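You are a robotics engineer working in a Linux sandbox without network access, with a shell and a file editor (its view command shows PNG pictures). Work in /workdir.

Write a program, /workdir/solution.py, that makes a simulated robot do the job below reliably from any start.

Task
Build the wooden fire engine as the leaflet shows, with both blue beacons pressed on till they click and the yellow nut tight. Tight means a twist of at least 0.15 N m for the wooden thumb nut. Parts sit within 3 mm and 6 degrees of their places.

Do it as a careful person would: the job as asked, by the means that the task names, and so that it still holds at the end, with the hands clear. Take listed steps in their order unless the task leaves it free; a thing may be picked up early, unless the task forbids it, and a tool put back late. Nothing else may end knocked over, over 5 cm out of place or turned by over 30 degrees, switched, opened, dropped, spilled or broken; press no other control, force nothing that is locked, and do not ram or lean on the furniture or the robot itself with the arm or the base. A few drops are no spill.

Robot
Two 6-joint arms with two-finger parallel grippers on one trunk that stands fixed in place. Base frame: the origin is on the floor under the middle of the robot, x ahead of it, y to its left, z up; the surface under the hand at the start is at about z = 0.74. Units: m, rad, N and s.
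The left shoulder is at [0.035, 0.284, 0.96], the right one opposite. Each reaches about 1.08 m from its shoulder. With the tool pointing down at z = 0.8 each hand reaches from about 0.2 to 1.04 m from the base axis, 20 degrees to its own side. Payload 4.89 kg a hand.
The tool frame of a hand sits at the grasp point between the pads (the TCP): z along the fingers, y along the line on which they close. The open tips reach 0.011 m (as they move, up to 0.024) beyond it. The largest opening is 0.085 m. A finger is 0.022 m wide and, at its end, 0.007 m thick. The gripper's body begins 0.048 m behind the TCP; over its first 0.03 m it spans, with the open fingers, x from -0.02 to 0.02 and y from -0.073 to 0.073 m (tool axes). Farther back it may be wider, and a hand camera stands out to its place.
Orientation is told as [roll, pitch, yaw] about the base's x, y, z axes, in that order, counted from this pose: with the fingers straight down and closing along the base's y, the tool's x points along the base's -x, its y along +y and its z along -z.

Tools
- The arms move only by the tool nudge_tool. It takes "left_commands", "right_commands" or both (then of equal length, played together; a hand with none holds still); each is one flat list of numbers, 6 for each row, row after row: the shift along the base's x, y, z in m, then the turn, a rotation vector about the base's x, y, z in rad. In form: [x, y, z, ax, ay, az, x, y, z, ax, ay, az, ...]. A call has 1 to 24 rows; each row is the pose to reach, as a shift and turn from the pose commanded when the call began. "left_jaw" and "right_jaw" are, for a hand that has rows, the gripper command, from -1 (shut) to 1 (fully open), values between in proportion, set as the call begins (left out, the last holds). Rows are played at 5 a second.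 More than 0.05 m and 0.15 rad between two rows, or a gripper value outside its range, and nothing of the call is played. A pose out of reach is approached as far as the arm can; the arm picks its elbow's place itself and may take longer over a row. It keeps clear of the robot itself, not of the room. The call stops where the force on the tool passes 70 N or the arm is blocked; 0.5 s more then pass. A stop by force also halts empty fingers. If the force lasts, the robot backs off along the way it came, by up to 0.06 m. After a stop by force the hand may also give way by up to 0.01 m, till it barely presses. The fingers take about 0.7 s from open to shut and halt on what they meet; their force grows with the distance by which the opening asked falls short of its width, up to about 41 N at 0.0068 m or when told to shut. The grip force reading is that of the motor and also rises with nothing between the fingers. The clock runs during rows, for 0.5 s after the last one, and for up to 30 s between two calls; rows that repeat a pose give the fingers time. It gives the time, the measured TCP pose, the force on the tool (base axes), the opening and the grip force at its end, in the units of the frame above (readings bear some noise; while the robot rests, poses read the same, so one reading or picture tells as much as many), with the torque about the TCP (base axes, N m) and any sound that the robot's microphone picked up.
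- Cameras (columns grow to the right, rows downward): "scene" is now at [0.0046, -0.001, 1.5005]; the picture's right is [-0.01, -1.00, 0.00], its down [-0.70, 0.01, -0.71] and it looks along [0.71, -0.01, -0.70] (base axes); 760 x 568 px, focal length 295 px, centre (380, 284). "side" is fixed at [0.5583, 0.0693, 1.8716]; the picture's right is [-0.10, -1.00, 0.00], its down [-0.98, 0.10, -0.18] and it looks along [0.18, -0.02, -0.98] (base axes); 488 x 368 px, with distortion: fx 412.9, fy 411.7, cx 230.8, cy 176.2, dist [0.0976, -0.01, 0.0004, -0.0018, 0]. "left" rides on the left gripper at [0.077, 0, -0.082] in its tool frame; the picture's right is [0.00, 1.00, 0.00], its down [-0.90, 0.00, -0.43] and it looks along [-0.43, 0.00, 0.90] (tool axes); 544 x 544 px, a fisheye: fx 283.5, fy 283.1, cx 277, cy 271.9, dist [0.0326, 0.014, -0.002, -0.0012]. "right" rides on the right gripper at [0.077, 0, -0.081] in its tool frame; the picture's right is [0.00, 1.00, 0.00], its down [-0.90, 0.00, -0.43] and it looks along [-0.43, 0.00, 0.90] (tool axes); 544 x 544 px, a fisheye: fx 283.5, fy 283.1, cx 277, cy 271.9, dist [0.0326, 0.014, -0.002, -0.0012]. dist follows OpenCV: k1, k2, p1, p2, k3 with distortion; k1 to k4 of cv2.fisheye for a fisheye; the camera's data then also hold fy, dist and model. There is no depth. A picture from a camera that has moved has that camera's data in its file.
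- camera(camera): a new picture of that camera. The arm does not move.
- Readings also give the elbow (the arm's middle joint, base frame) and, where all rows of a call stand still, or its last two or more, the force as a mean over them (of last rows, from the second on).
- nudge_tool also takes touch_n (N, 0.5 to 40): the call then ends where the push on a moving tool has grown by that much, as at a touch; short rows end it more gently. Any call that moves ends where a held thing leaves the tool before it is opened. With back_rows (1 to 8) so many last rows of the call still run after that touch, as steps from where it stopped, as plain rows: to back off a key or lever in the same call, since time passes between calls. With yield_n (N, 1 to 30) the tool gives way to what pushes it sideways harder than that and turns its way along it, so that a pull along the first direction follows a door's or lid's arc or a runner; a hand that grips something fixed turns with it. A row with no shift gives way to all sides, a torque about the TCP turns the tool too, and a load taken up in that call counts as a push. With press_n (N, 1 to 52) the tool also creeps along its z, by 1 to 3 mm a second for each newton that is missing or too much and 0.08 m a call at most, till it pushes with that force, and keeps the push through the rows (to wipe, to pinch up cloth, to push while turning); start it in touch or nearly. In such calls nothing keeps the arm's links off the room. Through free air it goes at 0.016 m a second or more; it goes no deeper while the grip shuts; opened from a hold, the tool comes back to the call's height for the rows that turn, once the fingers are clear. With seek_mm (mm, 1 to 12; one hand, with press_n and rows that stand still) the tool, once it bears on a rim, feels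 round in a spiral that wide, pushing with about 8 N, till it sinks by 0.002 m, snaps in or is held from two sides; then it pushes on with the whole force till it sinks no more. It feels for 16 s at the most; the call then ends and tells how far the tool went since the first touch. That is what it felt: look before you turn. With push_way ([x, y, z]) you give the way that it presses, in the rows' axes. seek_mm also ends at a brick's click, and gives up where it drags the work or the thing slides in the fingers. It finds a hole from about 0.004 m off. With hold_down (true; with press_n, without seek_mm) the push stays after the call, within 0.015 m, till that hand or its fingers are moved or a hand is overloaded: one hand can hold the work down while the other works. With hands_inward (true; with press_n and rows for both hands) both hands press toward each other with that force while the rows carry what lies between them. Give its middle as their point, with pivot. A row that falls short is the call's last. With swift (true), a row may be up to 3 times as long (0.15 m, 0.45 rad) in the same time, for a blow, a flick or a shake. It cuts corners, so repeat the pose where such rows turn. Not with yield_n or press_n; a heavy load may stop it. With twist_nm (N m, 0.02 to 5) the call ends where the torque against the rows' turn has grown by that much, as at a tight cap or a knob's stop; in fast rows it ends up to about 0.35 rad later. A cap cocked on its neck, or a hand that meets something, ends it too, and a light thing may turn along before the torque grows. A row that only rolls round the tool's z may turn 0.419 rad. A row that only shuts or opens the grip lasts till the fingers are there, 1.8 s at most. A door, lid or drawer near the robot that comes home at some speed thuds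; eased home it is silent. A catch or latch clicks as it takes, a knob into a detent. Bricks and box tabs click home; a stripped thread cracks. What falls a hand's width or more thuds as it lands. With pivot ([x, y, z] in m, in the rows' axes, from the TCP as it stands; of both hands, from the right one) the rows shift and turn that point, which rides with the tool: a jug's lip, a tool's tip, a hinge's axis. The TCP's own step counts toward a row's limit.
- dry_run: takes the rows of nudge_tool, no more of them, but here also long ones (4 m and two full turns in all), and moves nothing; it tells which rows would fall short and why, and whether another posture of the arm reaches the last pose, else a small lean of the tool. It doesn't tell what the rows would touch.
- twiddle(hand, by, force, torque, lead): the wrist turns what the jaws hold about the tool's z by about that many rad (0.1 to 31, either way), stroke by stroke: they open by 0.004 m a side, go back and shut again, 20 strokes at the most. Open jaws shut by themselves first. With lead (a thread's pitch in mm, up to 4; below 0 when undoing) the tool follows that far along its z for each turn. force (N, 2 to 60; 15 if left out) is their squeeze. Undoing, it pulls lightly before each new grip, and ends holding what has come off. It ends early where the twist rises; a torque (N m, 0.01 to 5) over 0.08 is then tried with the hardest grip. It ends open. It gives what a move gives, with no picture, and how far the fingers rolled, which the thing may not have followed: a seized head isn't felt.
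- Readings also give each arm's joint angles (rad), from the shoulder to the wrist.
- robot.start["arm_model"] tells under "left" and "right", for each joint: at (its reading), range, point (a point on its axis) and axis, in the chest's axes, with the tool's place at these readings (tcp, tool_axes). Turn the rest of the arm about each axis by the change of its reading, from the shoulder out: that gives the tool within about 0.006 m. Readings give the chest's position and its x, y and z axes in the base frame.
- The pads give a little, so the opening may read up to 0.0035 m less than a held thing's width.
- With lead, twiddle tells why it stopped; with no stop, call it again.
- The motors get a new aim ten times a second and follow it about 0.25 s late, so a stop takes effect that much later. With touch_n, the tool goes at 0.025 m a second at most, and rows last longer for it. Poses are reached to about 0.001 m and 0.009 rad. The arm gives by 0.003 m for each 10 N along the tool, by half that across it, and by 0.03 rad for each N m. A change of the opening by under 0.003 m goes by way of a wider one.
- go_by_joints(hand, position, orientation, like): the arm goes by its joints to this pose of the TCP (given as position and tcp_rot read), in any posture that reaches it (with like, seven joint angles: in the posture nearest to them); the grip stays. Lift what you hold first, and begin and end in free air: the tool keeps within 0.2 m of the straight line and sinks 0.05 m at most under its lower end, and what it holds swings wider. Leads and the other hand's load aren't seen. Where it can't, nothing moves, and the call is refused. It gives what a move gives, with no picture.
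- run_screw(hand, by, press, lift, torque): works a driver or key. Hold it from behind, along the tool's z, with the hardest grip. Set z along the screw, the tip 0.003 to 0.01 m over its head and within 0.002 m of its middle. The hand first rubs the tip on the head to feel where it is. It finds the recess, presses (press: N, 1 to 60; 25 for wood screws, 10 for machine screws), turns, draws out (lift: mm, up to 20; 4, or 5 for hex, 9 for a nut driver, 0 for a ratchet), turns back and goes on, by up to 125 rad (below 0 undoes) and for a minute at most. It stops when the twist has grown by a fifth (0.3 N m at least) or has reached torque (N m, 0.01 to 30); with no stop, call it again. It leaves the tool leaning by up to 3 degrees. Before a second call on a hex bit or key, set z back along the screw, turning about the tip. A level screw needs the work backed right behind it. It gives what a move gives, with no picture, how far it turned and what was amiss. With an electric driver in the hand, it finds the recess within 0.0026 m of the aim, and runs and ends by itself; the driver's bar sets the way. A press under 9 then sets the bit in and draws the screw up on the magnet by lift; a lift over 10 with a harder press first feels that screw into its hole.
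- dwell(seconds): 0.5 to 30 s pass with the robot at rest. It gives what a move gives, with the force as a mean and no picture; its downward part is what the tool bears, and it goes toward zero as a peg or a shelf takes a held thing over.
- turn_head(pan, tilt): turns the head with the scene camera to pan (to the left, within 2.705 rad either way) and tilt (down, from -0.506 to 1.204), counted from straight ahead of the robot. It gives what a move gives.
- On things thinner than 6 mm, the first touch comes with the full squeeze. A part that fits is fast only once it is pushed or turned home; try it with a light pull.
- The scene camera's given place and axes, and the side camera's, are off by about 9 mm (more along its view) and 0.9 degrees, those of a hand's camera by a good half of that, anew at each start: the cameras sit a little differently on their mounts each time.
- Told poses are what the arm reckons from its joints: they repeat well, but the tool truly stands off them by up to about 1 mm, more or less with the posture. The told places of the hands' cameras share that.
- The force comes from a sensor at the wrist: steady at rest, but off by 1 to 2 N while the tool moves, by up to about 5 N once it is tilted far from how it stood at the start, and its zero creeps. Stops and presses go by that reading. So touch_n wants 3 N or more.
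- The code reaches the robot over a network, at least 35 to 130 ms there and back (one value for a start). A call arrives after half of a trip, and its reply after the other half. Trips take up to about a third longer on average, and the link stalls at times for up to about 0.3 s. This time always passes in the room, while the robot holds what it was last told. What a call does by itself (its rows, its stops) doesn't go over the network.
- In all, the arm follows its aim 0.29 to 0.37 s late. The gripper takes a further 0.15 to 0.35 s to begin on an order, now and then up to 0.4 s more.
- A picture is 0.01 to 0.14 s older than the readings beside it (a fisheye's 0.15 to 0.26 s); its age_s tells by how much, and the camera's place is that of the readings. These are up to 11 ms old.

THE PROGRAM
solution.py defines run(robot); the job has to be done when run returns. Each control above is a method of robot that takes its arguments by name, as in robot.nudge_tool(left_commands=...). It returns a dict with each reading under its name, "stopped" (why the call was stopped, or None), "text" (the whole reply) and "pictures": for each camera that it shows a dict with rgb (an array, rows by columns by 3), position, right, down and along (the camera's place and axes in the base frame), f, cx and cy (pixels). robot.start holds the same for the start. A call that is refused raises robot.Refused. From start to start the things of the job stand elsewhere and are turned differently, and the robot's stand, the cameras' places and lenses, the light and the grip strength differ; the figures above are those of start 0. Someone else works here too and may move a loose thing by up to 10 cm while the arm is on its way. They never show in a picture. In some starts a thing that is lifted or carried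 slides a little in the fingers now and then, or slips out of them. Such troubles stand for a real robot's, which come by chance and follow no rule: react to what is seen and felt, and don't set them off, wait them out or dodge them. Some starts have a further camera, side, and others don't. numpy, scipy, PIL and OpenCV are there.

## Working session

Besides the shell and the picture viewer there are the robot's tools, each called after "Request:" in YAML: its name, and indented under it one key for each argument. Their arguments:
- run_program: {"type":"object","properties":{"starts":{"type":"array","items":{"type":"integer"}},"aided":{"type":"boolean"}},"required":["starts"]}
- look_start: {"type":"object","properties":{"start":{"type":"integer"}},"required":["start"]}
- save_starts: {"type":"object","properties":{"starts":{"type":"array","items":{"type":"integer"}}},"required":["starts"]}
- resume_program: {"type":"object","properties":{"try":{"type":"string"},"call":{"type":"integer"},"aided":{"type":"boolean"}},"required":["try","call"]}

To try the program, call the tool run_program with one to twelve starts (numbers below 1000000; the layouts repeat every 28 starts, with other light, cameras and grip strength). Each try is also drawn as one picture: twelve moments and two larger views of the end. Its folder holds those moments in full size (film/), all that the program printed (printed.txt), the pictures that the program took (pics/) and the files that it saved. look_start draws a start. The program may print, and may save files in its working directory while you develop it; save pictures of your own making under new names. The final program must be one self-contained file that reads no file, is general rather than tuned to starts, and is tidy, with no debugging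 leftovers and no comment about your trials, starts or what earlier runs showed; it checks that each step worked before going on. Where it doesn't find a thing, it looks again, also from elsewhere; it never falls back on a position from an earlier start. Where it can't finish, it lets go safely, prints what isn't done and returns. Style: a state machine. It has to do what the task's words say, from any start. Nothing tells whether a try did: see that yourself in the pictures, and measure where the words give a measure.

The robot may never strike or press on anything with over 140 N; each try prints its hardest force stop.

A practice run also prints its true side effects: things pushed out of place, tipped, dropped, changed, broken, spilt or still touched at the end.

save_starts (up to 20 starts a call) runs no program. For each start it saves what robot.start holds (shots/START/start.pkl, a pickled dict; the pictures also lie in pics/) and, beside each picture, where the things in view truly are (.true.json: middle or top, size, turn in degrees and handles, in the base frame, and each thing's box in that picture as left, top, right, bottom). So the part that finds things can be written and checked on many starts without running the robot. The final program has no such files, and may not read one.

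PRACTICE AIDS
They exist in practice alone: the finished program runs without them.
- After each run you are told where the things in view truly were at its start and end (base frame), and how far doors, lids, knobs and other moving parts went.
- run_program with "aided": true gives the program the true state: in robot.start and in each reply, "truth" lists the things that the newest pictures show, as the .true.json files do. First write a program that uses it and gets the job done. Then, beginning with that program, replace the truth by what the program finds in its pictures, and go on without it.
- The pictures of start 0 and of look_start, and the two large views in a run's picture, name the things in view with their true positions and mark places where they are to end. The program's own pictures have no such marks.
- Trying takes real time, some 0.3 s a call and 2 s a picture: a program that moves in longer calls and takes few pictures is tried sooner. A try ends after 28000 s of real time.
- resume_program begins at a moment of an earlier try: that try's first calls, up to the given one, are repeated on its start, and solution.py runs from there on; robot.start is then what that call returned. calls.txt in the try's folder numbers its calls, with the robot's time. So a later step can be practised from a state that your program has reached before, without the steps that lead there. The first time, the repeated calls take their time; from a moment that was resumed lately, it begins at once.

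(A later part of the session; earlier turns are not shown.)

```bash
cd /workdir; cat src/c_search.py
```

```text
# ------------------------------------------------------------------------------------------- finding things

WORK_AREA = np.array([[0.48, -0.78], [1.30, 0.78]])


def level_grid(area, cell, z):
    x, y = np.meshgrid(np.arange(*area[:, 0], cell), np.arange(*area[:, 1], cell), indexing="ij")
    return np.stack([x, y, np.full_like(x, z)], -1)


def colour_maps(view):
    """For each of COLOURS, how well each pixel fits it. The table serves as the grey card."""
    rgb = smoothed(view)
    floor = level_grid(np.array([[0.62, -0.5], [1.02, 0.5]]), 0.01, TABLE).reshape(-1, 3)
    floor = floor[view.covers(view.project(floor))]
    floor = floor[~view.blockers([], 3 * MM).hide(floor, view.camera.p)]
    floor = floor[np.argsort(np.linalg.norm(floor - view.camera.p, axis=1))[:1500]]
    card = sample(rgb, view.project(floor)[None])[0] if len(floor) > 50 else rgb[100:300:8, 100:450:8].reshape(-1, 3)
    tint = np.median((card + 1) / (card.mean(1, keepdims=True) + 1), 0)
    r, g, b = cv2.split(np.log(rgb / tint + 10))
    light = rgb.mean(2) / (np.percentile(card.mean(1), 60) + 1)
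    warm, golden = r - g, g - b
    red = ramp(warm - golden, 0.12, 0.3) * ramp(warm, 0.1, 0.2)
    yellow = ramp(golden - warm, 0.25, 0.4)
    wood = ramp(golden, 0.08, 0.16) * (1 - red) * (1 - yellow)
    blue = ramp(-warm - golden, 0.18, 0.35)
    plain = (1 - red) * (1 - ramp(golden, 0.1, 0.2))
    maps = (red, wood, yellow, blue, plain * (1 - blue) * ramp(light, 0.6, 1.1),
            plain * (1 - blue) * ramp(light, 0.2, 0.4), plain * ramp(light, 0.85, 0.55))
    return [(255 * m).astype(np.uint8) for m in maps]


def nearest_views(views, thing, count=4):
    """The views that show the thing best."""
    probes = thing.pose(thing.shape.edges[::15, :3])

    def merit(view):
        shown = view.covers(view.project(probes)) & ~view.blockers([]).hide(probes, view.camera.p)
        return shown.mean() / np.linalg.norm(view.camera.p - thing.middle)
    return sorted(views, key=merit, reverse=True)[:count]


def plainly_shown(view, thing, others):
    """Whether the view is near enough and open enough to tell if the thing is there."""
    if np.linalg.norm(view.camera.p - thing.middle) > 0.36:
        return False
    whole = len(thing.shape.outline(thing.pose.inverse()(view.camera.p))[0])
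    return len(view.trace(thing, view.blockers(others, 3 * MM)).points) > min(0.6 * whole, 200)


def agreement(views, thing, others):
    """The shares of the thing's edges and of its colours that the pictures bear out."""
    edges, colours = [np.zeros(10)], [np.full(2, 0.5)]
    shape, pose = thing.shape, thing.pose
    points, normals = pose(shape.skin[:, :3]), shape.skin[:, 3:6] @ pose.R.T
    paints = shape.skin[:, 6].astype(int)
    paints[paints == COLOURS.index("white")] = COLOURS.index("grey")  # as it looks in the shade
    for view in views:
        blockers, eye = view.blockers(others), view.camera.p
        trace = view.trace(thing, blockers)
        if len(trace.points):
            offsets, merits = view.edge_peaks(trace, 2.5)
            found = (ramp(merits, 0.1, 0.5) * np.exp(-0.5 * (offsets / 1.1) ** 2)).max(1)
            edges.append(found[(crowding(trace) > 0.5) | (np.arange(len(found)) % 4 == 0)])
        pixels = view.project(points)
        shown = view.covers(pixels) & ((unit(eye - points) * normals).sum(1) > 0.3)
        shown[shown] = ~Solids.join([blockers, thing.solids.grown(-0.3 * MM)]).hide(points[shown], eye)
        for paint in np.unique(paints[shown]):
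            colours.append(sample(colour_maps(view)[paint], pixels[None, shown & (paints == paint)])[0] / 255)
    return np.concatenate(edges).mean(), np.concatenate(colours).mean()


def rate(views, thing, others):
    """How sure it is, from 0 to 1, that the thing is where it is believed to be."""
    edges, colours = agreement(views, thing, others)
    return edges * ramp(colours, 0.2, 0.85)


def open_pixels(view, things):
    """A mask of the pixels that show neither the gripper nor any of the things."""
    rows, columns = view.rgb.shape[:2]
    mask = view.covers(np.stack(np.meshgrid(np.arange(columns), np.arange(rows)), -1)).astype(np.uint8)
    solids = Solids.join([view.fingers.grown(3 * MM), solids_of(things).grown(2 * MM)])
    lattice = np.array(list(itertools.product((-1, 0, 1), repeat=3)))
    for centre, axes, half in zip(solids.centre, solids.axes, solids.half):
        cuts = np.ceil(half / 0.03).astype(int)
        for piece in itertools.product(*(np.arange(1 - n, n, 2) for n in cuts)):
            pixels = view.project(centre + (lattice + piece) * half / cuts @ axes.T)
            cv2.fillConvexPoly(mask, cv2.convexHull(pixels.round().astype(np.int32)), 0)
    return mask.astype(np.float32)


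class Plan:
    """Maps of level planes over the table, merged from several views. What lies at a plane's height comes out
    sharp in its map; all else is smeared."""

    def __init__(self, views, known, area=WORK_AREA, cell=2 * MM):
        self.views, self.area, self.cell = views, area, cell
        self.masks = [open_pixels(view, known) for view in views]
        self.levels = {}

    def level(self, height):
        """The edge field and the colour maps at a height over the table."""
        key = int(round(height / 0.005))
        if key not in self.levels:
            grid = level_grid(self.area, self.cell, TABLE + key * 0.005)
            merged = np.zeros(grid.shape[:2] + (2 + len(COLOURS),), np.float32)
            total = np.full(grid.shape[:2], 0.03, np.float32)
            for view, mask in zip(self.views, self.masks):
                eye = view.camera.p
                low, high = ((eye[:2] + [[-0.42], [0.42]] - self.area[0]) / self.cell).astype(int).clip(0)
                part = np.s_[low[0]:high[0], low[1]:high[1]]
                if min(grid[part].shape[:2]) < 4:
                    continue
                pixels = view.project(grid[part]).astype(np.float32)
                steep = unit(eye - grid[part])[..., 2].astype(np.float32)
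                weight = cv2.erode(sample(mask, pixels), None) * ramp(steep, 0.5, 1.0) ** 2
                layers = [sample(m, pixels) / np.float32(255) for m in colour_maps(view)]
                merged[part] += weight[..., None] * np.dstack([edge_field(sample(smoothed(view), pixels), 0.6), *layers])
                total[part] += weight
            self.levels[key] = merged / total[..., None]
        return self.levels[key][..., :2], self.levels[key][..., 2:]

    def candidates(self, shape, rest, count):
        """The likeliest poses of a shape that lies on the table in a given way, from its outline seen from above."""
        points, tangents, _ = shape.outline(rest.inverse()(UP * 0.6))
        points, tangents = rest(points), tangents @ rest.R.T
        layers, left = [], np.ones(len(points), bool)
        while left.mean() > 0.3:
            height = np.quantile(points[left, 2], 0.5, method="lower")
            layers.append((left & (np.abs(points[:, 2] - height) < 0.012), *self.level(height)))
            left = left & ~layers[-1][0]
        skin = shape.skin[shape.skin[:, 3:6] @ rest.R[2] > 0.3]
        paints = np.bincount(skin[:, 6].astype(int), minlength=len(COLOURS))
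        colour = cv2.GaussianBlur(layers[0][2][..., paints > 0.4 * paints.max()].max(2), (0, 0),
                                  0.7 * rest(skin[:, :3])[:, :2].std(0).mean() / self.cell)
        radius = np.linalg.norm(points[:, :2], axis=1).max()
        reach = int(radius / self.cell) + 2
        turns = shape.turns if rest is UPRIGHT else 1
        period = 2 * np.pi / max(turns, 1)
        yaws = np.linspace(0, period, int(period * radius / (2 * self.cell)) + 1 if turns else 1, endpoint=False)
        best, best_yaw = np.zeros_like(colour), np.zeros_like(colour)
        for yaw in yaws:
            cells = ((points @ spin(yaw).T)[:, :2] / self.cell).round().astype(int) + reach
            ways, score = doubled((tangents @ spin(yaw).T)[:, :2] * (1, -1)) / np.sum(~left), 0
            for layer, edges, _ in layers:
                kernel = np.zeros((2 * reach + 1, 2 * reach + 1, 2), np.float32)
                np.add.at(kernel, tuple(cells[layer].T), ways[layer])
                score += sum(cv2.filter2D(edges[..., k].copy(), -1, kernel[..., k].copy()) for k in (0, 1))
            best_yaw[score > best] = yaw
            best = np.maximum(best, score)
        best *= ramp(colour, 0.1, 0.5)
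        poses = []
        while len(poses) < count and best.max() > 0.04:
            i, j = np.unravel_index(best.argmax(), best.shape)
            poses.append(Pose([*(self.area[0] + np.array([i, j]) * self.cell), TABLE], spin(best_yaw[i, j])) @ rest)
            cv2.circle(best, (int(j), int(i)), int(max(0.012, radius / 3 - 0.02) / self.cell), 0, -1)
        return poses


def about_turn(thing):
    """The thing's pose after half a turn on the spot."""
    return thing.pose.swung(np.pi, thing.middle)


def depth(thing, other):
    """How deep the thing reaches into the other."""
    return -other.solids.gap(np.vstack([thing.pose(thing.shape.skin[:, :3]), thing.solids.centre]), 0)


def overlap(one, two):
    return max(depth(one, two), depth(two, one)) > 2.5 * MM


def find_large(plan, shape, tries):
    """A large thing, to within a centimetre or so even where the views aren't calibrated yet."""
    best = (0.2, None)
    for pose in plan.candidates(shape, UPRIGHT, tries):
        for trial in (Thing(shape, pose), Thing(shape, about_turn(Thing(shape, pose)))):
            fits = [slide([view], trial, [], 0.026, 0.002, np.radians([-4, -2, 0, 2, 4]))
                    for view in nearest_views(plan.views, trial, 2)]
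            score = np.mean([score for score, _ in fits])
            if score > best[0]:
                best = (score, Thing(shape, fits[0][1]))
    find_large.score = best[0]  # DEV
    return best[1]


SURE = 0.42  # the least rating at which a thing counts as found


def find_parts(views, wanted, known, area=WORK_AREA, fallen=False):
    """As many of the wanted shapes as the views show beside the known things."""
    plan = Plan(views, known, area)
    trials = []
    for shape in dict.fromkeys(wanted):
        for rest in [UPRIGHT] + side_rests(shape) * fallen:
            for pose in plan.candidates(shape, rest, 4 + wanted.count(shape)):
                one_way = shape.turns == 1 or rest is not UPRIGHT
                for start in (pose, about_turn(Thing(shape, pose)))[:1 + one_way]:
                    thing = Thing(shape, start)
                    near = nearest_views(views, thing)
                    fit(near, thing, known)
                    trials.append((rate(near, thing, known), thing))
    found, wanted = [], list(wanted)
    for rating, thing in sorted(trials, key=lambda trial: -trial[0]):
        thing.rating = rating  # DEV
        if rating > SURE and thing.shape in wanted and not any(overlap(thing, other) for other in known + found):
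            wanted.remove(thing.shape)
            found.append(thing)
    find_parts.trials = trials  # DEV
    return found


def sight_load(view, shape, held):
    """The pose of a held part in the tool frame. It may have slid down and tipped between the pads since held."""
    closing, before = view.tool.R[:, 1], view.tool @ held
    level = unit(np.cross(closing, UP))
    axes = np.c_[level, closing, np.cross(level, closing)]
    firm, slid = stiffness((0.3, 0.3, 0.05), (0.03, 0.08, 0.03), axes), stiffness((0.1, 0.3, 1), (0.03, 0.3, 0.03), axes)
    trials = []
    for drop in (0, -2, 2, 4, 6, 8, 11, 14):
        part = Thing(shape, before.raised(-drop * MM))
        fit([view], part, [], slid if drop else firm, (3, 2.5))
        aside, _, sunk = (before.p - part.pose.p) @ axes / MM
        doubt = 0.03 * bool(drop) + max(0.005 * sunk, -0.035 * sunk) + 0.04 * aside ** 2
        trials.append((agreement([view], part, [])[0] - doubt, view.tool.inverse() @ part.pose))
    log("  in hand", np.round([t[0] for t in trials], 2), held.step_to(max(trials, key=lambda t: t[0])[1]) * 1000)  # DEV
    return max(trials, key=lambda trial: trial[0])[1]


def window_means(image, pixels, radii):
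    """The image's means over squares round the pixels."""
    table = cv2.integral(image.astype(np.float32), sdepth=cv2.CV_64F)
    (u0, v0), (u1, v1) = (np.clip(pixels + s * radii[:, None] + (s > 0), 0, image.shape[::-1]).astype(int).T
                          for s in (-1, 1))
    return (table[v1, u1] - table[v0, u1] - table[v1, u0] + table[v0, u0]) / np.maximum((u1 - u0) * (v1 - v0), 1)


def strange_edges(view, known):
    """The view's edge field without the edges of the gripper and of the known things."""
    mask = open_pixels(view, [thing for thing in known if thing.shape in (LEAFLET, CARTON)])
    for thing in known:
        for pixel in view.trace(thing, view.blockers([t for t in known if t is not thing])).pixels:
            cv2.circle(mask, pixel.round().astype(int).tolist(), 3, 0, -1)
    return view_edges(view) * mask[..., None]


def suspects(fields, shape, known, area, count):
    """The points round which most views show both strange edges and the shape's colours."""
    radius = np.linalg.norm(shape.size) / 2
    points = np.vstack([level_grid(area, 0.008, TABLE + z).reshape(-1, 3) for z in np.arange(0.008, 0.16, 0.008)])
    room = Space(known).tree.query(points, distance_upper_bound=radius + 0.01)[0]
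    points = points[np.isfinite(room) | (points[:, 2] < TABLE + radius)]
    paints = np.bincount(shape.skin[:, 6].astype(int)) / len(shape.skin)
    score, total = np.zeros(len(points)), np.full(len(points), 0.3)
    for view, field in fields.items():
        pixels, distance = view.project(points), np.linalg.norm(points - view.camera.p, axis=1)
        shown = view.covers(pixels) & (distance < 0.45)
        for blockers in (view.fingers, *(thing.solids for thing in known)):
            shown[shown] = ~blockers.hide(points[shown], view.camera.p)
        pixels, scale = pixels[shown], view.focal[0] / distance[shown]
        edges = window_means(np.linalg.norm(field, axis=2) > 0.4, pixels, scale * radius) * scale * radius
        colour = sum(np.minimum(window_means(colour_maps(view)[k], pixels, scale * np.median(shape.size) / 2) / 255, share)
                     for k, share in enumerate(paints) if share)
        score[shown] += scale ** 2 * np.log(1 + 20 * colour * np.tanh(edges / 4))
        total[shown] += scale ** 2
    score /= total
    found = []
    while len(found) < count and score.max() > 1.8:
        found.append(points[score.argmax()])
        log("  suspect", found[-1] * 1000, "%.2f" % score.max())  # DEV
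        score[np.abs(points - found[-1]).max(1) < max(0.02, 0.5 * radius)] = 0
    return found


def attitudes(shape):
    """Turns of the shape, one of which is close to any way in which it may lie."""
    step = min(0.02 / np.linalg.norm(shape.size), 0.4)

    def circle(share):
        return np.linspace(0, 2 * np.pi, int(2 * np.pi * share / step) + 1, endpoint=False)

    most = np.radians(120 if shape in (BEACON, FIGURE) else 90)  # the others have the same outline upside down
    rolls = circle(1 / shape.turns) / shape.turns if shape.turns else [0]
    return [spin(yaw) @ rotation([0, tilt, 0]) @ spin(roll) for tilt in np.linspace(0, most, int(most / step) + 2)
            for yaw in circle(np.sin(tilt)) for roll in rolls]


def poses_near(point, fields, shape, count):
    """The poses with their middles near the point whose outlines fall best on the edge fields."""
    span = np.arange(-16, 17, 4) * MM
    shifts = np.array(list(itertools.product(span, span, 1.5 * span)))
    reach, turns = 14, attitudes(shape)
    poses = [Pose(point - R @ UP * shape.size[2] / 2, R) for R in turns]
    scores = np.zeros((len(poses), len(shifts)), np.float32)
    for view, field in fields.items():
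        coarse = np.pad(cv2.GaussianBlur(field, (0, 0), 2)[::2, ::2], ((reach, reach), (reach, reach), (0, 0)))
        windows = np.lib.stride_tricks.sliding_window_view(coarse, (2 * reach + 1,) * 2, (0, 1))
        u, v = np.clip((view.project(point + shifts) - view.project(point)) / 2, -reach, reach).round().astype(int).T
        for score, pose in zip(scores, poses):
            trace = view.trace(Thing(shape, pose), Solids())
            some = slice(None, None, 1 + len(trace.points) // 80)
            column, row = (trace.pixels[some] / 2).round().astype(int).T
            sums = np.tensordot(doubled(trace.normals[some]).astype(np.float32), windows[row, column], 2)
            score += sums[v + reach, u + reach] / (len(row) + 10)
    return [poses[k].shifted(shifts[scores[k].argmax()]) for k in np.argsort(-scores.max(1))[:count]]


def find_stray(views, shape, known, area):
    """A part that may lean on other things or lie on top of them, or None."""
    fields = {view: strange_edges(view, known) for view in views}
    best = (SURE + 0.1, None)
    for point in suspects(fields, shape, known, area, 6):
        near = nearest_views(views, Thing(shape, Pose(point)))
        for pose in poses_near(point, {view: fields[view] for view in near}, shape, 16):
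            thing = Thing(shape, pose, propped=True)
            fit(near, thing, known, ANYHOW, (8, 6, 4, 2.5))
            rating = rate(near, thing, known)
            if rating > best[0] and all(depth(thing, other) < 4.5 * MM for other in known):  # it may hang on a dowel
                best = (rating, thing)
        log("  stray", shape.name, "%.2f" % best[0])  # DEV
        if best[0] > 0.75:
            break
    return best[1]


def upside_down(views, thing, others):
    """Whether the print on the thing stands on its head."""
    evidence, total = 0, 1
    for view, marks in itertools.product(views, thing.shape.marks):
        points = thing.pose(np.vstack([marks, marks * (1, 1, -1) + UP * thing.shape.size[2]]))
        sight, pixels = view.camera.p - points.mean((0, 1)), view.project(points)
        weight = (unit(points.mean((0, 1)) - thing.middle) @ sight / (sight @ sight)) ** 3
        hidden = view.blockers(others).hide(points.reshape(-1, 3), view.camera.p)
        if weight > 0 and view.covers(pixels).all() and not hidden.any():
            evidence += weight * np.log(sample(smoothed(view), pixels)[..., 1].mean(1) + 10) @ (-1, 1, 1, -1)
            total += weight
    upside_down.evidence = evidence / total, total  # DEV
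    return evidence / total > 0.04
```

```bash
cd /workdir; cat src/d_planner.py
```

```text
# ------------------------------------------------------------------------------------------------ the arms

DOWN = np.diag([-1.0, 1.0, -1.0])  # the tool's axes at no roll, pitch and yaw
EYE = np.array([0.077, 0, -0.082])  # the hand camera's rough place in the tool frame
MOST_STRETCH, MOST_ROLL = 0.811, 2.98


def shoulder(hand):
    return np.array([0.06, 0.42 * SIDE[hand], 0.96])


def wrist_axes(hand, p, R):
    """For tool poses: where the last two joints meet, the level way in which the arm reaches out, and the
    fifth joint's axis."""
    wrist = p - 0.242 * R[..., 2]
    x, y, _ = np.moveaxis(wrist - shoulder(hand), -1, 0)
    bearing = np.arctan2(y, x) + SIDE[hand] * np.arcsin(0.134 / np.hypot(x, y))
    out = np.stack([np.cos(bearing), np.sin(bearing), 0 * bearing], -1)
    return wrist, out, unit(np.cross(R[..., 2], np.cross(UP, out)))


def posture(hand, p, R):
    """For tool poses: how far the arm is stretched, and the angles of its first and its last joint."""
    wrist, out, fifth = wrist_axes(hand, p, R)
    span = wrist - 0.1 * fifth - shoulder(hand)
    roll = np.arctan2((np.cross(fifth, R[..., 0]) * R[..., 2]).sum(-1), -(fifth * R[..., 0]).sum(-1))
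    bearing = np.arctan2(out[..., 1], out[..., 0])
    return np.hypot((span * out).sum(-1), span[..., 2]), -SIDE[hand] * bearing, SIDE[hand] * roll


def arm_line(hand, tool):
    """Points along the middle of the wrist's links and of the forearm at its lowest."""
    wrist, out, fifth = wrist_axes(hand, tool.p, tool.R)
    bend = wrist - 0.1 * fifth
    corners = [wrist - 0.012 * tool.R[:, 2], bend, bend + 0.14 * SIDE[hand] * np.cross(UP, out), shoulder(hand)]
    return np.vstack([np.linspace(a, b, count) for a, b, count in zip(corners, corners[1:], (4, 5, 20))])


def in_reach(hand, p, R):
    """Whether the arm gets to the tool poses and stays clear of the other, parked one."""
    stretch, _, roll = posture(hand, p, R)
    own_side = SIDE[hand] * (p - 0.242 * R[..., 2])[..., 1] > -0.27
    return (stretch < MOST_STRETCH) & (stretch > 0.3) & (np.abs(roll) < MOST_ROLL) & own_side


def leant_into_reach(hand, pose):
    """The tool pose, with the wrist leant toward the shoulder as far as the arm's length asks."""
    for _ in range(40):
        if posture(hand, pose.p, pose.R)[0] < MOST_STRETCH:
            break
        pose = Pose(pose.p, rotation(0.02 * np.cross(wrist_axes(hand, pose.p, pose.R)[1], UP)) @ pose.R)
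    return pose


def tool_axes(tilt_x, tilt_y, yaw):
    return rotation([tilt_x, tilt_y, 0]) @ spin(yaw) @ DOWN


def heading(hand, pose):
    """The tool's yaw, counted as the last joint has to go."""
    axis = np.cross(-UP, pose.R[:, 2])
    tilt = unit(axis) * np.arctan2(np.linalg.norm(axis), -pose.R[2, 2])
    _, first, last = posture(hand, pose.p, pose.R)
    near = SIDE[hand] * (last - first)
    return near + wrap(Pose(R=rotation(-tilt) @ pose.R @ DOWN).yaw - near)


def between(hand, start, end, pace=0.04, turn_pace=0.13):
    """Tool poses on the straight way from start (left out) to end. They keep within the last joint's range, and a
    load that is level at both ends stays so."""
    a, b = (np.r_[pose.p, rotvec(spin(-heading(hand, pose)) @ pose.R @ DOWN), heading(hand, pose)]
            for pose in (start, end))
    shift, lean, turn = map(np.linalg.norm, np.split(b - a, [3, 6]))
    rows = np.linspace(a, b, int(max(shift / pace, (lean + turn) / turn_pace)) + 2)[1:]
    return [Pose(row[:3], spin(row[6]) @ rotation(row[3:6]) @ DOWN) for row in rows]


# -------------------------------------------------------------------------------------------------- planning

ROOMY, TIGHT = 9 * MM, 1.5 * MM  # a gap that is as good as any, and the least that is tried
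MOST_COST = 14.0                 # the most awkward transfer that is tried
LET_GO = 8 * MM                  # by how much the fingers open to let go of a part


class Space:
    """The things that stand in the way, as a cloud of points."""

    def __init__(self, things):
        self.points = np.vstack([np.zeros((0, 3))] + [thing.pose(thing.shape.cloud) for thing in things])

    def gap(self, solids, pose, shifts=np.zeros((1, 3)), enough=ROOMY):
        """The least gap round the solids at the pose, over all the shifts."""
        low, high = solids.at(pose).bounds()
        near = boxed(self.points, low + shifts.min(0) - enough, high + shifts.max(0) + enough)
        return solids.gap(pose.inverse()((near - shifts[:, None]).reshape(-1, 3)), enough)

    def tree(self):
        return cKDTree(self.points)

    def clears_arm(self, hand, tool):
        line = arm_line(hand, tool)
        return line[:, 2].min() > TABLE + 0.065 and np.isinf(self.tree.query(line, distance_upper_bound=0.058)[0]).all()


def along(way, spacing=0.012):
    return np.linspace(np.zeros(3), way, int(np.linalg.norm(way) / spacing) + 2)


# tool: its pose in the part's frame, with the fingers shut to width. start and span: the same as it comes down,
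# before the pads turn the part.
Grasp = namedtuple("Grasp", "tool width start span cost")
Transfer = namedtuple("Transfer", "thing hand grasp source opening slide cost goal")


@functools.lru_cache(maxsize=None)
def grasps(shape, rest, exact):
    """The ways to hold a resting part by two opposite sides, leaving out those that its symmetry repeats.

    Exact ones are fit for putting it on its dowels. The others may lean more, cant, hold it by an end, or come
    down askew and turn it as they shut.
    """
    size = np.abs(rest.R) @ shape.size
    height, turns = size[2], shape.turns if rest is UPRIGHT else 1
    pad = np.array(list(itertools.product(np.linspace(-0.01, 0.01, 6), [0], np.linspace(-0.037, -0.001, 19))))
    floors = (0.012, 0.028) if height > 0.06 else (height - 0.022, height - 0.013) if height > 0.024 else (0.0022,)
    found = []
    for quarter in range({1: 4, 2: 2}.get(turns, 1)):
        side = rest.inverse() @ Pose(R=spin((quarter + 1) * np.pi / 2))
        width, face = size[quarter % 2], size[1 - quarter % 2]
        flat = shape.turns in (1, 2) or rest is not UPRIGHT
        furthest = 0.005 if not flat else min(face / 2 - 0.007, 0.04) if exact else face / 2 + 0.003
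        offsets = [o * MM for o in (0, 4, 10, 15, 20, 25, 30, 40, 50, 60) if o * MM <= furthest]
        leans = np.radians(np.arange(-35, 56, 5) if exact else np.arange(-45, 61, 5))
        cants = np.radians([0] if exact else [0, -4, 4, -7, 7, -14, 14])
        for lean, cant, floor in itertools.product(leans, cants, floors):
            axes = rotation([cant, 0, 0]) @ rotation([0, lean, 0]) @ DOWN
            skew = abs(np.sin(cant)) * (width / 2 + 0.003)
            if floor + 2 * skew > height - 0.003 or width > WIDEST:
                continue
            tip = UP * (floor + skew + 0.011 * abs(axes[2, 0]))
            patch = tip + pad @ axes.T
            patch = patch[patch[:, 2] < height] * (1, 1, 0)
            twists = np.radians([0] if exact or cant or not turns else [0, -12, 12, -24, 24])
            for offset, twist in itertools.product({sign * o for o in offsets for sign in (1, -1)}, twists):
                middle = np.array([offset, 0, 0])
                tool = Pose(tip - patch.mean(0) + middle - tip_reach(width) * axes[:, 2], axes)
                span = (width + (np.ptp(patch[:, 0]) + 2 * MM) * abs(np.sin(twist))) / np.cos(twist)
                cost = (((lean - 0.2) / 0.4) ** 2 + (offset / (0.014 if flat else 0.006)) ** 2 if exact else
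                        ((lean - 0.2) / 0.7) ** 2 + (offset / face * 2.6) ** 2 + 5 * skew / height + 4 * abs(twist))
                if span < WIDEST - 7 * MM:
                    found.append(Grasp(side @ tool, width, side @ tool.swung(twist, middle), span,
                                       cost + 0.4 * (floor > floors[0])))
    return found


def crampedness(gap):
    return np.inf if gap < TIGHT else 4 * ((ROOMY - gap) / (ROOMY - TIGHT)) ** 2


def strain(hand, p, R, rise):
    """A cost for tool poses near the arm's limits, which is infinite where they, or the way up, are beyond them."""
    stretch, _, roll = posture(hand, p + UP * rise, R)
    good = (np.abs(R[..., 2, 1]) < 0.3) & (R[..., 2, 2] < -0.45) & in_reach(hand, p, R) & in_reach(hand, p + UP * rise, R)
    return np.where(good, ramp(stretch, 0.79, 0.81) + 2 * ramp(np.abs(roll), 2.85, 3.0), np.inf)


def strains(hand, poses, tools, rise):
    """The strain for each grasp's tool pose (rows) at each pose of the part (columns)."""
    R = np.array([pose.R for pose in poses])
    p = np.array([pose.p for pose in poses]) + np.einsum("nij,gj->gni", R, [tool.p for tool in tools])
    return strain(hand, p, np.einsum("nij,gjk->gnik", R, [tool.R for tool in tools]), rise)


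def best_goal(hand, grasp, goals, costs, sink, space, most=MOST_COST):
    """The cost and the pose of the best goal for a part so held, which comes down by sink at the last."""
    best, body = (most, None), gripper_solids(min(grasp.width + LET_GO, WIDEST))
    for k in np.argsort(costs):
        if costs[k] >= best[0]:
            break
        tool = goals[k] @ grasp.tool
        if space.gap(body, tool) > TIGHT and body.at(tool).bounds()[0][2] > TABLE and space.clears_arm(hand, tool):
            cost = costs[k] + crampedness(space.gap(body, tool.raised(4 * MM), along(UP * sink, 0.02)))
            best = (cost, goals[k]) if cost < best[0] else best
    return best


def way_out(thing, space):
    """The shortest level shift after which the thing can be lifted freely, or None."""
    solids, pose = thing.shape.solids, thing.pose
    now = space.gap(solids, pose, enough=3 * MM)
    least = now - 1.5 * MM if thing.propped else 3 * MM
    for length in (0, 0.004, 0.008, 0.014, 0.022, 0.032, 0.045, 0.06):
        ways = [spin(k * np.pi / 12)[:, 0] * length for k in range(24 if length else 1)]
        gaps = [space.gap(solids, pose.shifted(way), along(UP * 0.05)) for way in ways]
        for k in np.argsort(gaps)[::-1]:
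            if gaps[k] > least and space.gap(solids, pose, along(ways[k], 0.004)) > now - 0.5 * MM:
                return ways[k]
    return None


def picking(hand, grasp, source, shape, slide_out, space):
    """How cramped it is to pick a part up from the source pose, and the best opening to come down with."""
    tool, shut = source @ grasp.start, gripper_solids(grasp.width)
    best = (np.inf, 0)
    if (space.gap(shut, tool) < TIGHT or shut.at(tool).bounds()[0][2] < TABLE + MM or not space.clears_arm(hand, tool)
            or gripper_solids(grasp.width + LET_GO).gap(grasp.tool.inverse()(shape.cloud), ROOMY) < 2 * MM):
        return best
    way = np.vstack([along(slide_out), slide_out + along(UP * 0.04)])
    least = space.gap(laden(grasp.width, shape, grasp.tool.inverse()) if grasp.span > grasp.width else shut, tool, way)
    for spare, cost in ((0.016, 0), (0.011, 0.2), (0.007, 0.7)):
        opening = min(grasp.span + spare, WIDEST)
        body = gripper_solids(opening)
        if cost + crampedness(least) < best[0] and body.at(tool).bounds()[0][2] > TABLE + MM:
            best = min(best, (cost + crampedness(min(space.gap(body, tool, along(UP * 0.04, 0.02)), least)), opening))
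    return best


def plan_transfer(thing, space, goals=None, sink=0.03, exact=False, surcharge=0.0, most=MOST_COST):
    """The best way to take the thing to one of the goal poses, or without goals just to pick it up; or None."""
    slide_out, rest = way_out(thing, space), rest_of(thing)
    if slide_out is None or goals == [] or (exact and (thing.propped or rest is not UPRIGHT)):
        return None
    options = grasps(thing.shape, rest, exact)
    starts, tools = [grasp.start for grasp in options], [grasp.tool for grasp in options]
    sources = [thing.pose @ turn for turn in symmetries(thing.shape)] if rest is UPRIGHT else [thing.pose]
    pick = np.array([strains(hand, sources, starts, 0.035) for hand in HANDS]) + [[grasp.cost] for grasp in options]
    place = np.array([strains(hand, goals, tools, sink + 0.01) for hand in HANDS]) + surcharge if goals else 0
    least = pick + (place.min(2, keepdims=True) if goals else 0)
    best = Transfer(*[None] * 6, most, None)
    for h, g, k in zip(*np.unravel_index(np.argsort(least, axis=None), least.shape)):
        if least[h, g, k] > best.cost - 0.1:
            break
        hand, grasp, goal = HANDS[h], options[g], None
        cramp, opening = picking(hand, grasp, sources[k], thing.shape, slide_out, space)
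        cost = pick[h, g, k] + cramp
        if goals and least[h, g, k] + cramp < best.cost:
            turn = np.abs(wrap(np.array([pose.yaw for pose in goals]) - sources[k].yaw))
            cost, goal = best_goal(hand, grasp, goals, cost + place[h, g] + 0.1 * turn, sink, space, best.cost)
        if cost < best.cost and (goal or not goals):
            best = Transfer(thing, hand, grasp, sources[k], opening, slide_out, cost, goal)
    return best if best.thing else None


def plan_tow(engine, shift, space):
    """A transfer that slides the engine over the table by the shift, held by its rear end; or None."""
    solids, width, opening = engine.shape.solids, 0.056, 0.07
    if space.gap(solids, engine.pose, along(shift, 0.006)) < min(space.gap(solids, engine.pose) - MM, 3 * MM):
        return None
    for lean, yaw, hand in itertools.product(np.radians([20, 30, 10, 40, 0]), (0, np.pi), HANDS):
        R, body = tool_axes(0, lean, yaw), gripper_solids(opening)
        grip = Pose((0.131, 0, 0.012) - tip_reach(width) * R[:, 2], R)
        tool = engine.pose @ grip
        gap = min(space.gap(body, tool, along(shift)), Space([engine]).gap(body, tool))
        if gap > TIGHT and all(strain(hand, end.p, end.R, 0.04) < np.inf and space.clears_arm(hand, end)
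                               for end in (tool, tool.shifted(shift))):
            grasp = Grasp(grip, width, grip, width, 0)
            return Transfer(engine, hand, grasp, engine.pose, opening, shift, 0, engine.pose.shifted(shift))
    return None


def lowered(poses, ends, free):
    """The way through the poses, let down as far as it stays free. It keeps the heights of its ends."""
    floors = []
    for pose in poses:
        while pose.p[2] > min(ends) + 0.01 and free(pose.raised(-0.01)):
            pose = pose.raised(-0.01)
        floors.append(pose.p[2])
    floors = np.r_[ends[0], floors, ends[1]]
    apart = np.abs(np.subtract.outer(np.arange(len(poses)) + 1, np.arange(len(floors))))
    heights = (floors - 0.025 * np.maximum(apart - 1, 0)).max(1)
    return [pose.raised(z - pose.p[2]) for pose, z in zip(poses, heights)]


def route(hand, start, end, body, space, loaded):
    """Tool poses that lead up from start, over everything and down to end; or None.

    body is what rides with the tool. A load goes slowly and low, so that a fall does little harm; the empty hand
    goes high enough to clear whatever may have been moved. Where turning on the spot is cramped, the way bends
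    toward the robot.
    """
    def free(pose):
        pose = leant_into_reach(hand, pose)
        return (body.at(pose).bounds()[0][2] > TABLE + (0.042 if loaded else 0.145)
                and space.gap(body, pose, enough=0.012) >= 0.012 and space.clears_arm(hand, pose))

    def through(stops, *paces):
        return [pose for a, b in zip(stops, stops[1:]) for pose in between(hand, a, b, *paces)]

    for rise, pull in sorted(itertools.product(np.arange(0, 0.32, 0.02), (0, 0.06, 0.14)), key=sum):
        z = min(start.p[2], end.p[2]) + rise
        tops = [pose.raised(max(z - pose.p[2], 0)) for pose in (start, end)]
        stops = [tops[0], *(top.shifted([-pull, 0, 0]) for top in tops if pull), tops[1]]
        poses = [tops[0], *through(stops, 0.022, 0.08)]
        if all(map(free, poses)):
            stops = lowered(poses, (start.p[2], end.p[2]), free) if loaded else stops
            poses = through([start, *stops]) + through([stops[-1], end], 0.02)
            return through([start, *(leant_into_reach(hand, pose) for pose in poses)])
    return None


def squared(held, planned):
    """A part's pose in the tool frame once the pads have centred it and turned it parallel to them."""
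    return planned.nudged(planned.step_to(held) * (1, 0, 1, 0, 1, 0))


def laden(width, shape, held):
    """The gripper with a part in it, in the tool frame."""
    return Solids.join([gripper_solids(width), shape.solids.at(held)])


def lookout(hand, entry, body, tips, engine, space):
    """A tool pose near the entry pose from which the camera sees the tips past the gripper and its load."""
    probes = np.vstack([tips + spin(k * np.pi / 3) @ (0.008, 0, 0.001) for k in range(6)])
    across = unit(entry.R[:, 1] * (1, 1, 0))
    shifts = [back * np.cross(across, UP) + side * across + rise * UP for back, side, rise in itertools.product(
        (0, 0.02, 0.04, 0.06, 0.08), (0, -0.025, 0.025, -0.05, 0.05), (0.015, 0.04, 0.07))]

    def cost(shift):
        tool = entry.shifted(shift)
        blockers = Solids.join([body.at(tool).grown(2 * MM), engine.solids])
        return blockers.hide(probes, tool(EYE)).mean() + np.linalg.norm(shift) / 0.3

    poses = (entry.shifted(shift) for shift in sorted(shifts, key=cost))
    return next((pose for pose in poses if in_reach(hand, pose.p, pose.R) and space.clears_arm(hand, pose)
                 and space.gap(body, pose, along(UP * 0.04), 0.013) >= 0.013), entry.raised(0.012))


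def outlooks(hand, point, body, space, count=4):
    """Tool poses that show a point on the table from several sides."""
    poses, yaws = [], []
    for lean, yaw in itertools.product((0, 0.35, 0.7), np.arange(-4, 4) * np.pi / 4):
        R = tool_axes(0, -lean, yaw) @ rotation([0, -0.2, 0])
        sight = R @ (-0.3, 0, 0.95)
        eye = point + sight * (0.19 + R[2] @ EYE) / sight[2]
        pose = Pose(eye - R @ EYE, R)
        if (all(abs(wrap(yaw - other)) > 1 for other in yaws) and in_reach(hand, pose.p, R)
                and space.gap(body, pose, along(UP * 0.1, 0.02), 0.02) >= 0.02):
            poses.append(pose)
            yaws.append(yaw)
    return sorted(poses[:count], key=lambda pose: heading(hand, pose))


PITCH, NOTCH = 1.25 * MM, np.radians(3)  # the thread's pitch, and the step by which the nut is turned


def stroke(nut, space):
    """A hand and its tool poses, a notch apart, that grip the nut by two flats and turn it as far as it goes."""
    best = (None, [])
    for lean in np.radians([0, 5, 10, -10, 20, -20, 30, -30, 40]):
        R = rotation([0, lean, 0]) @ DOWN
        tip = np.array([-0.006 * np.tan(lean), 0, 0.004 + 0.011 * abs(np.sin(lean))])
        grip = Pose(R=spin(np.pi / 2)) @ Pose(tip - tip_reach(NUT.size[0]) * R[:, 2], R)
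        for hand, start in itertools.product(HANDS, symmetries(NUT)):
            def free(tool, hand=hand):
                return (in_reach(hand, tool.p, tool.R) and space.clears_arm(hand, tool)
                        and space.gap(gripper_solids(NUT.size[0] + LET_GO), tool) > TIGHT)

            turns = (Pose(-UP * PITCH * k * NOTCH / (2 * np.pi), spin(-k * NOTCH)) for k in range(120))
            poses = list(itertools.takewhile(free, (nut @ start @ turn @ grip for turn in turns)))
            best = (hand, poses) if len(poses) > len(best[1]) else best
        if len(best[1]) * NOTCH > 2:
            break
    return best
```

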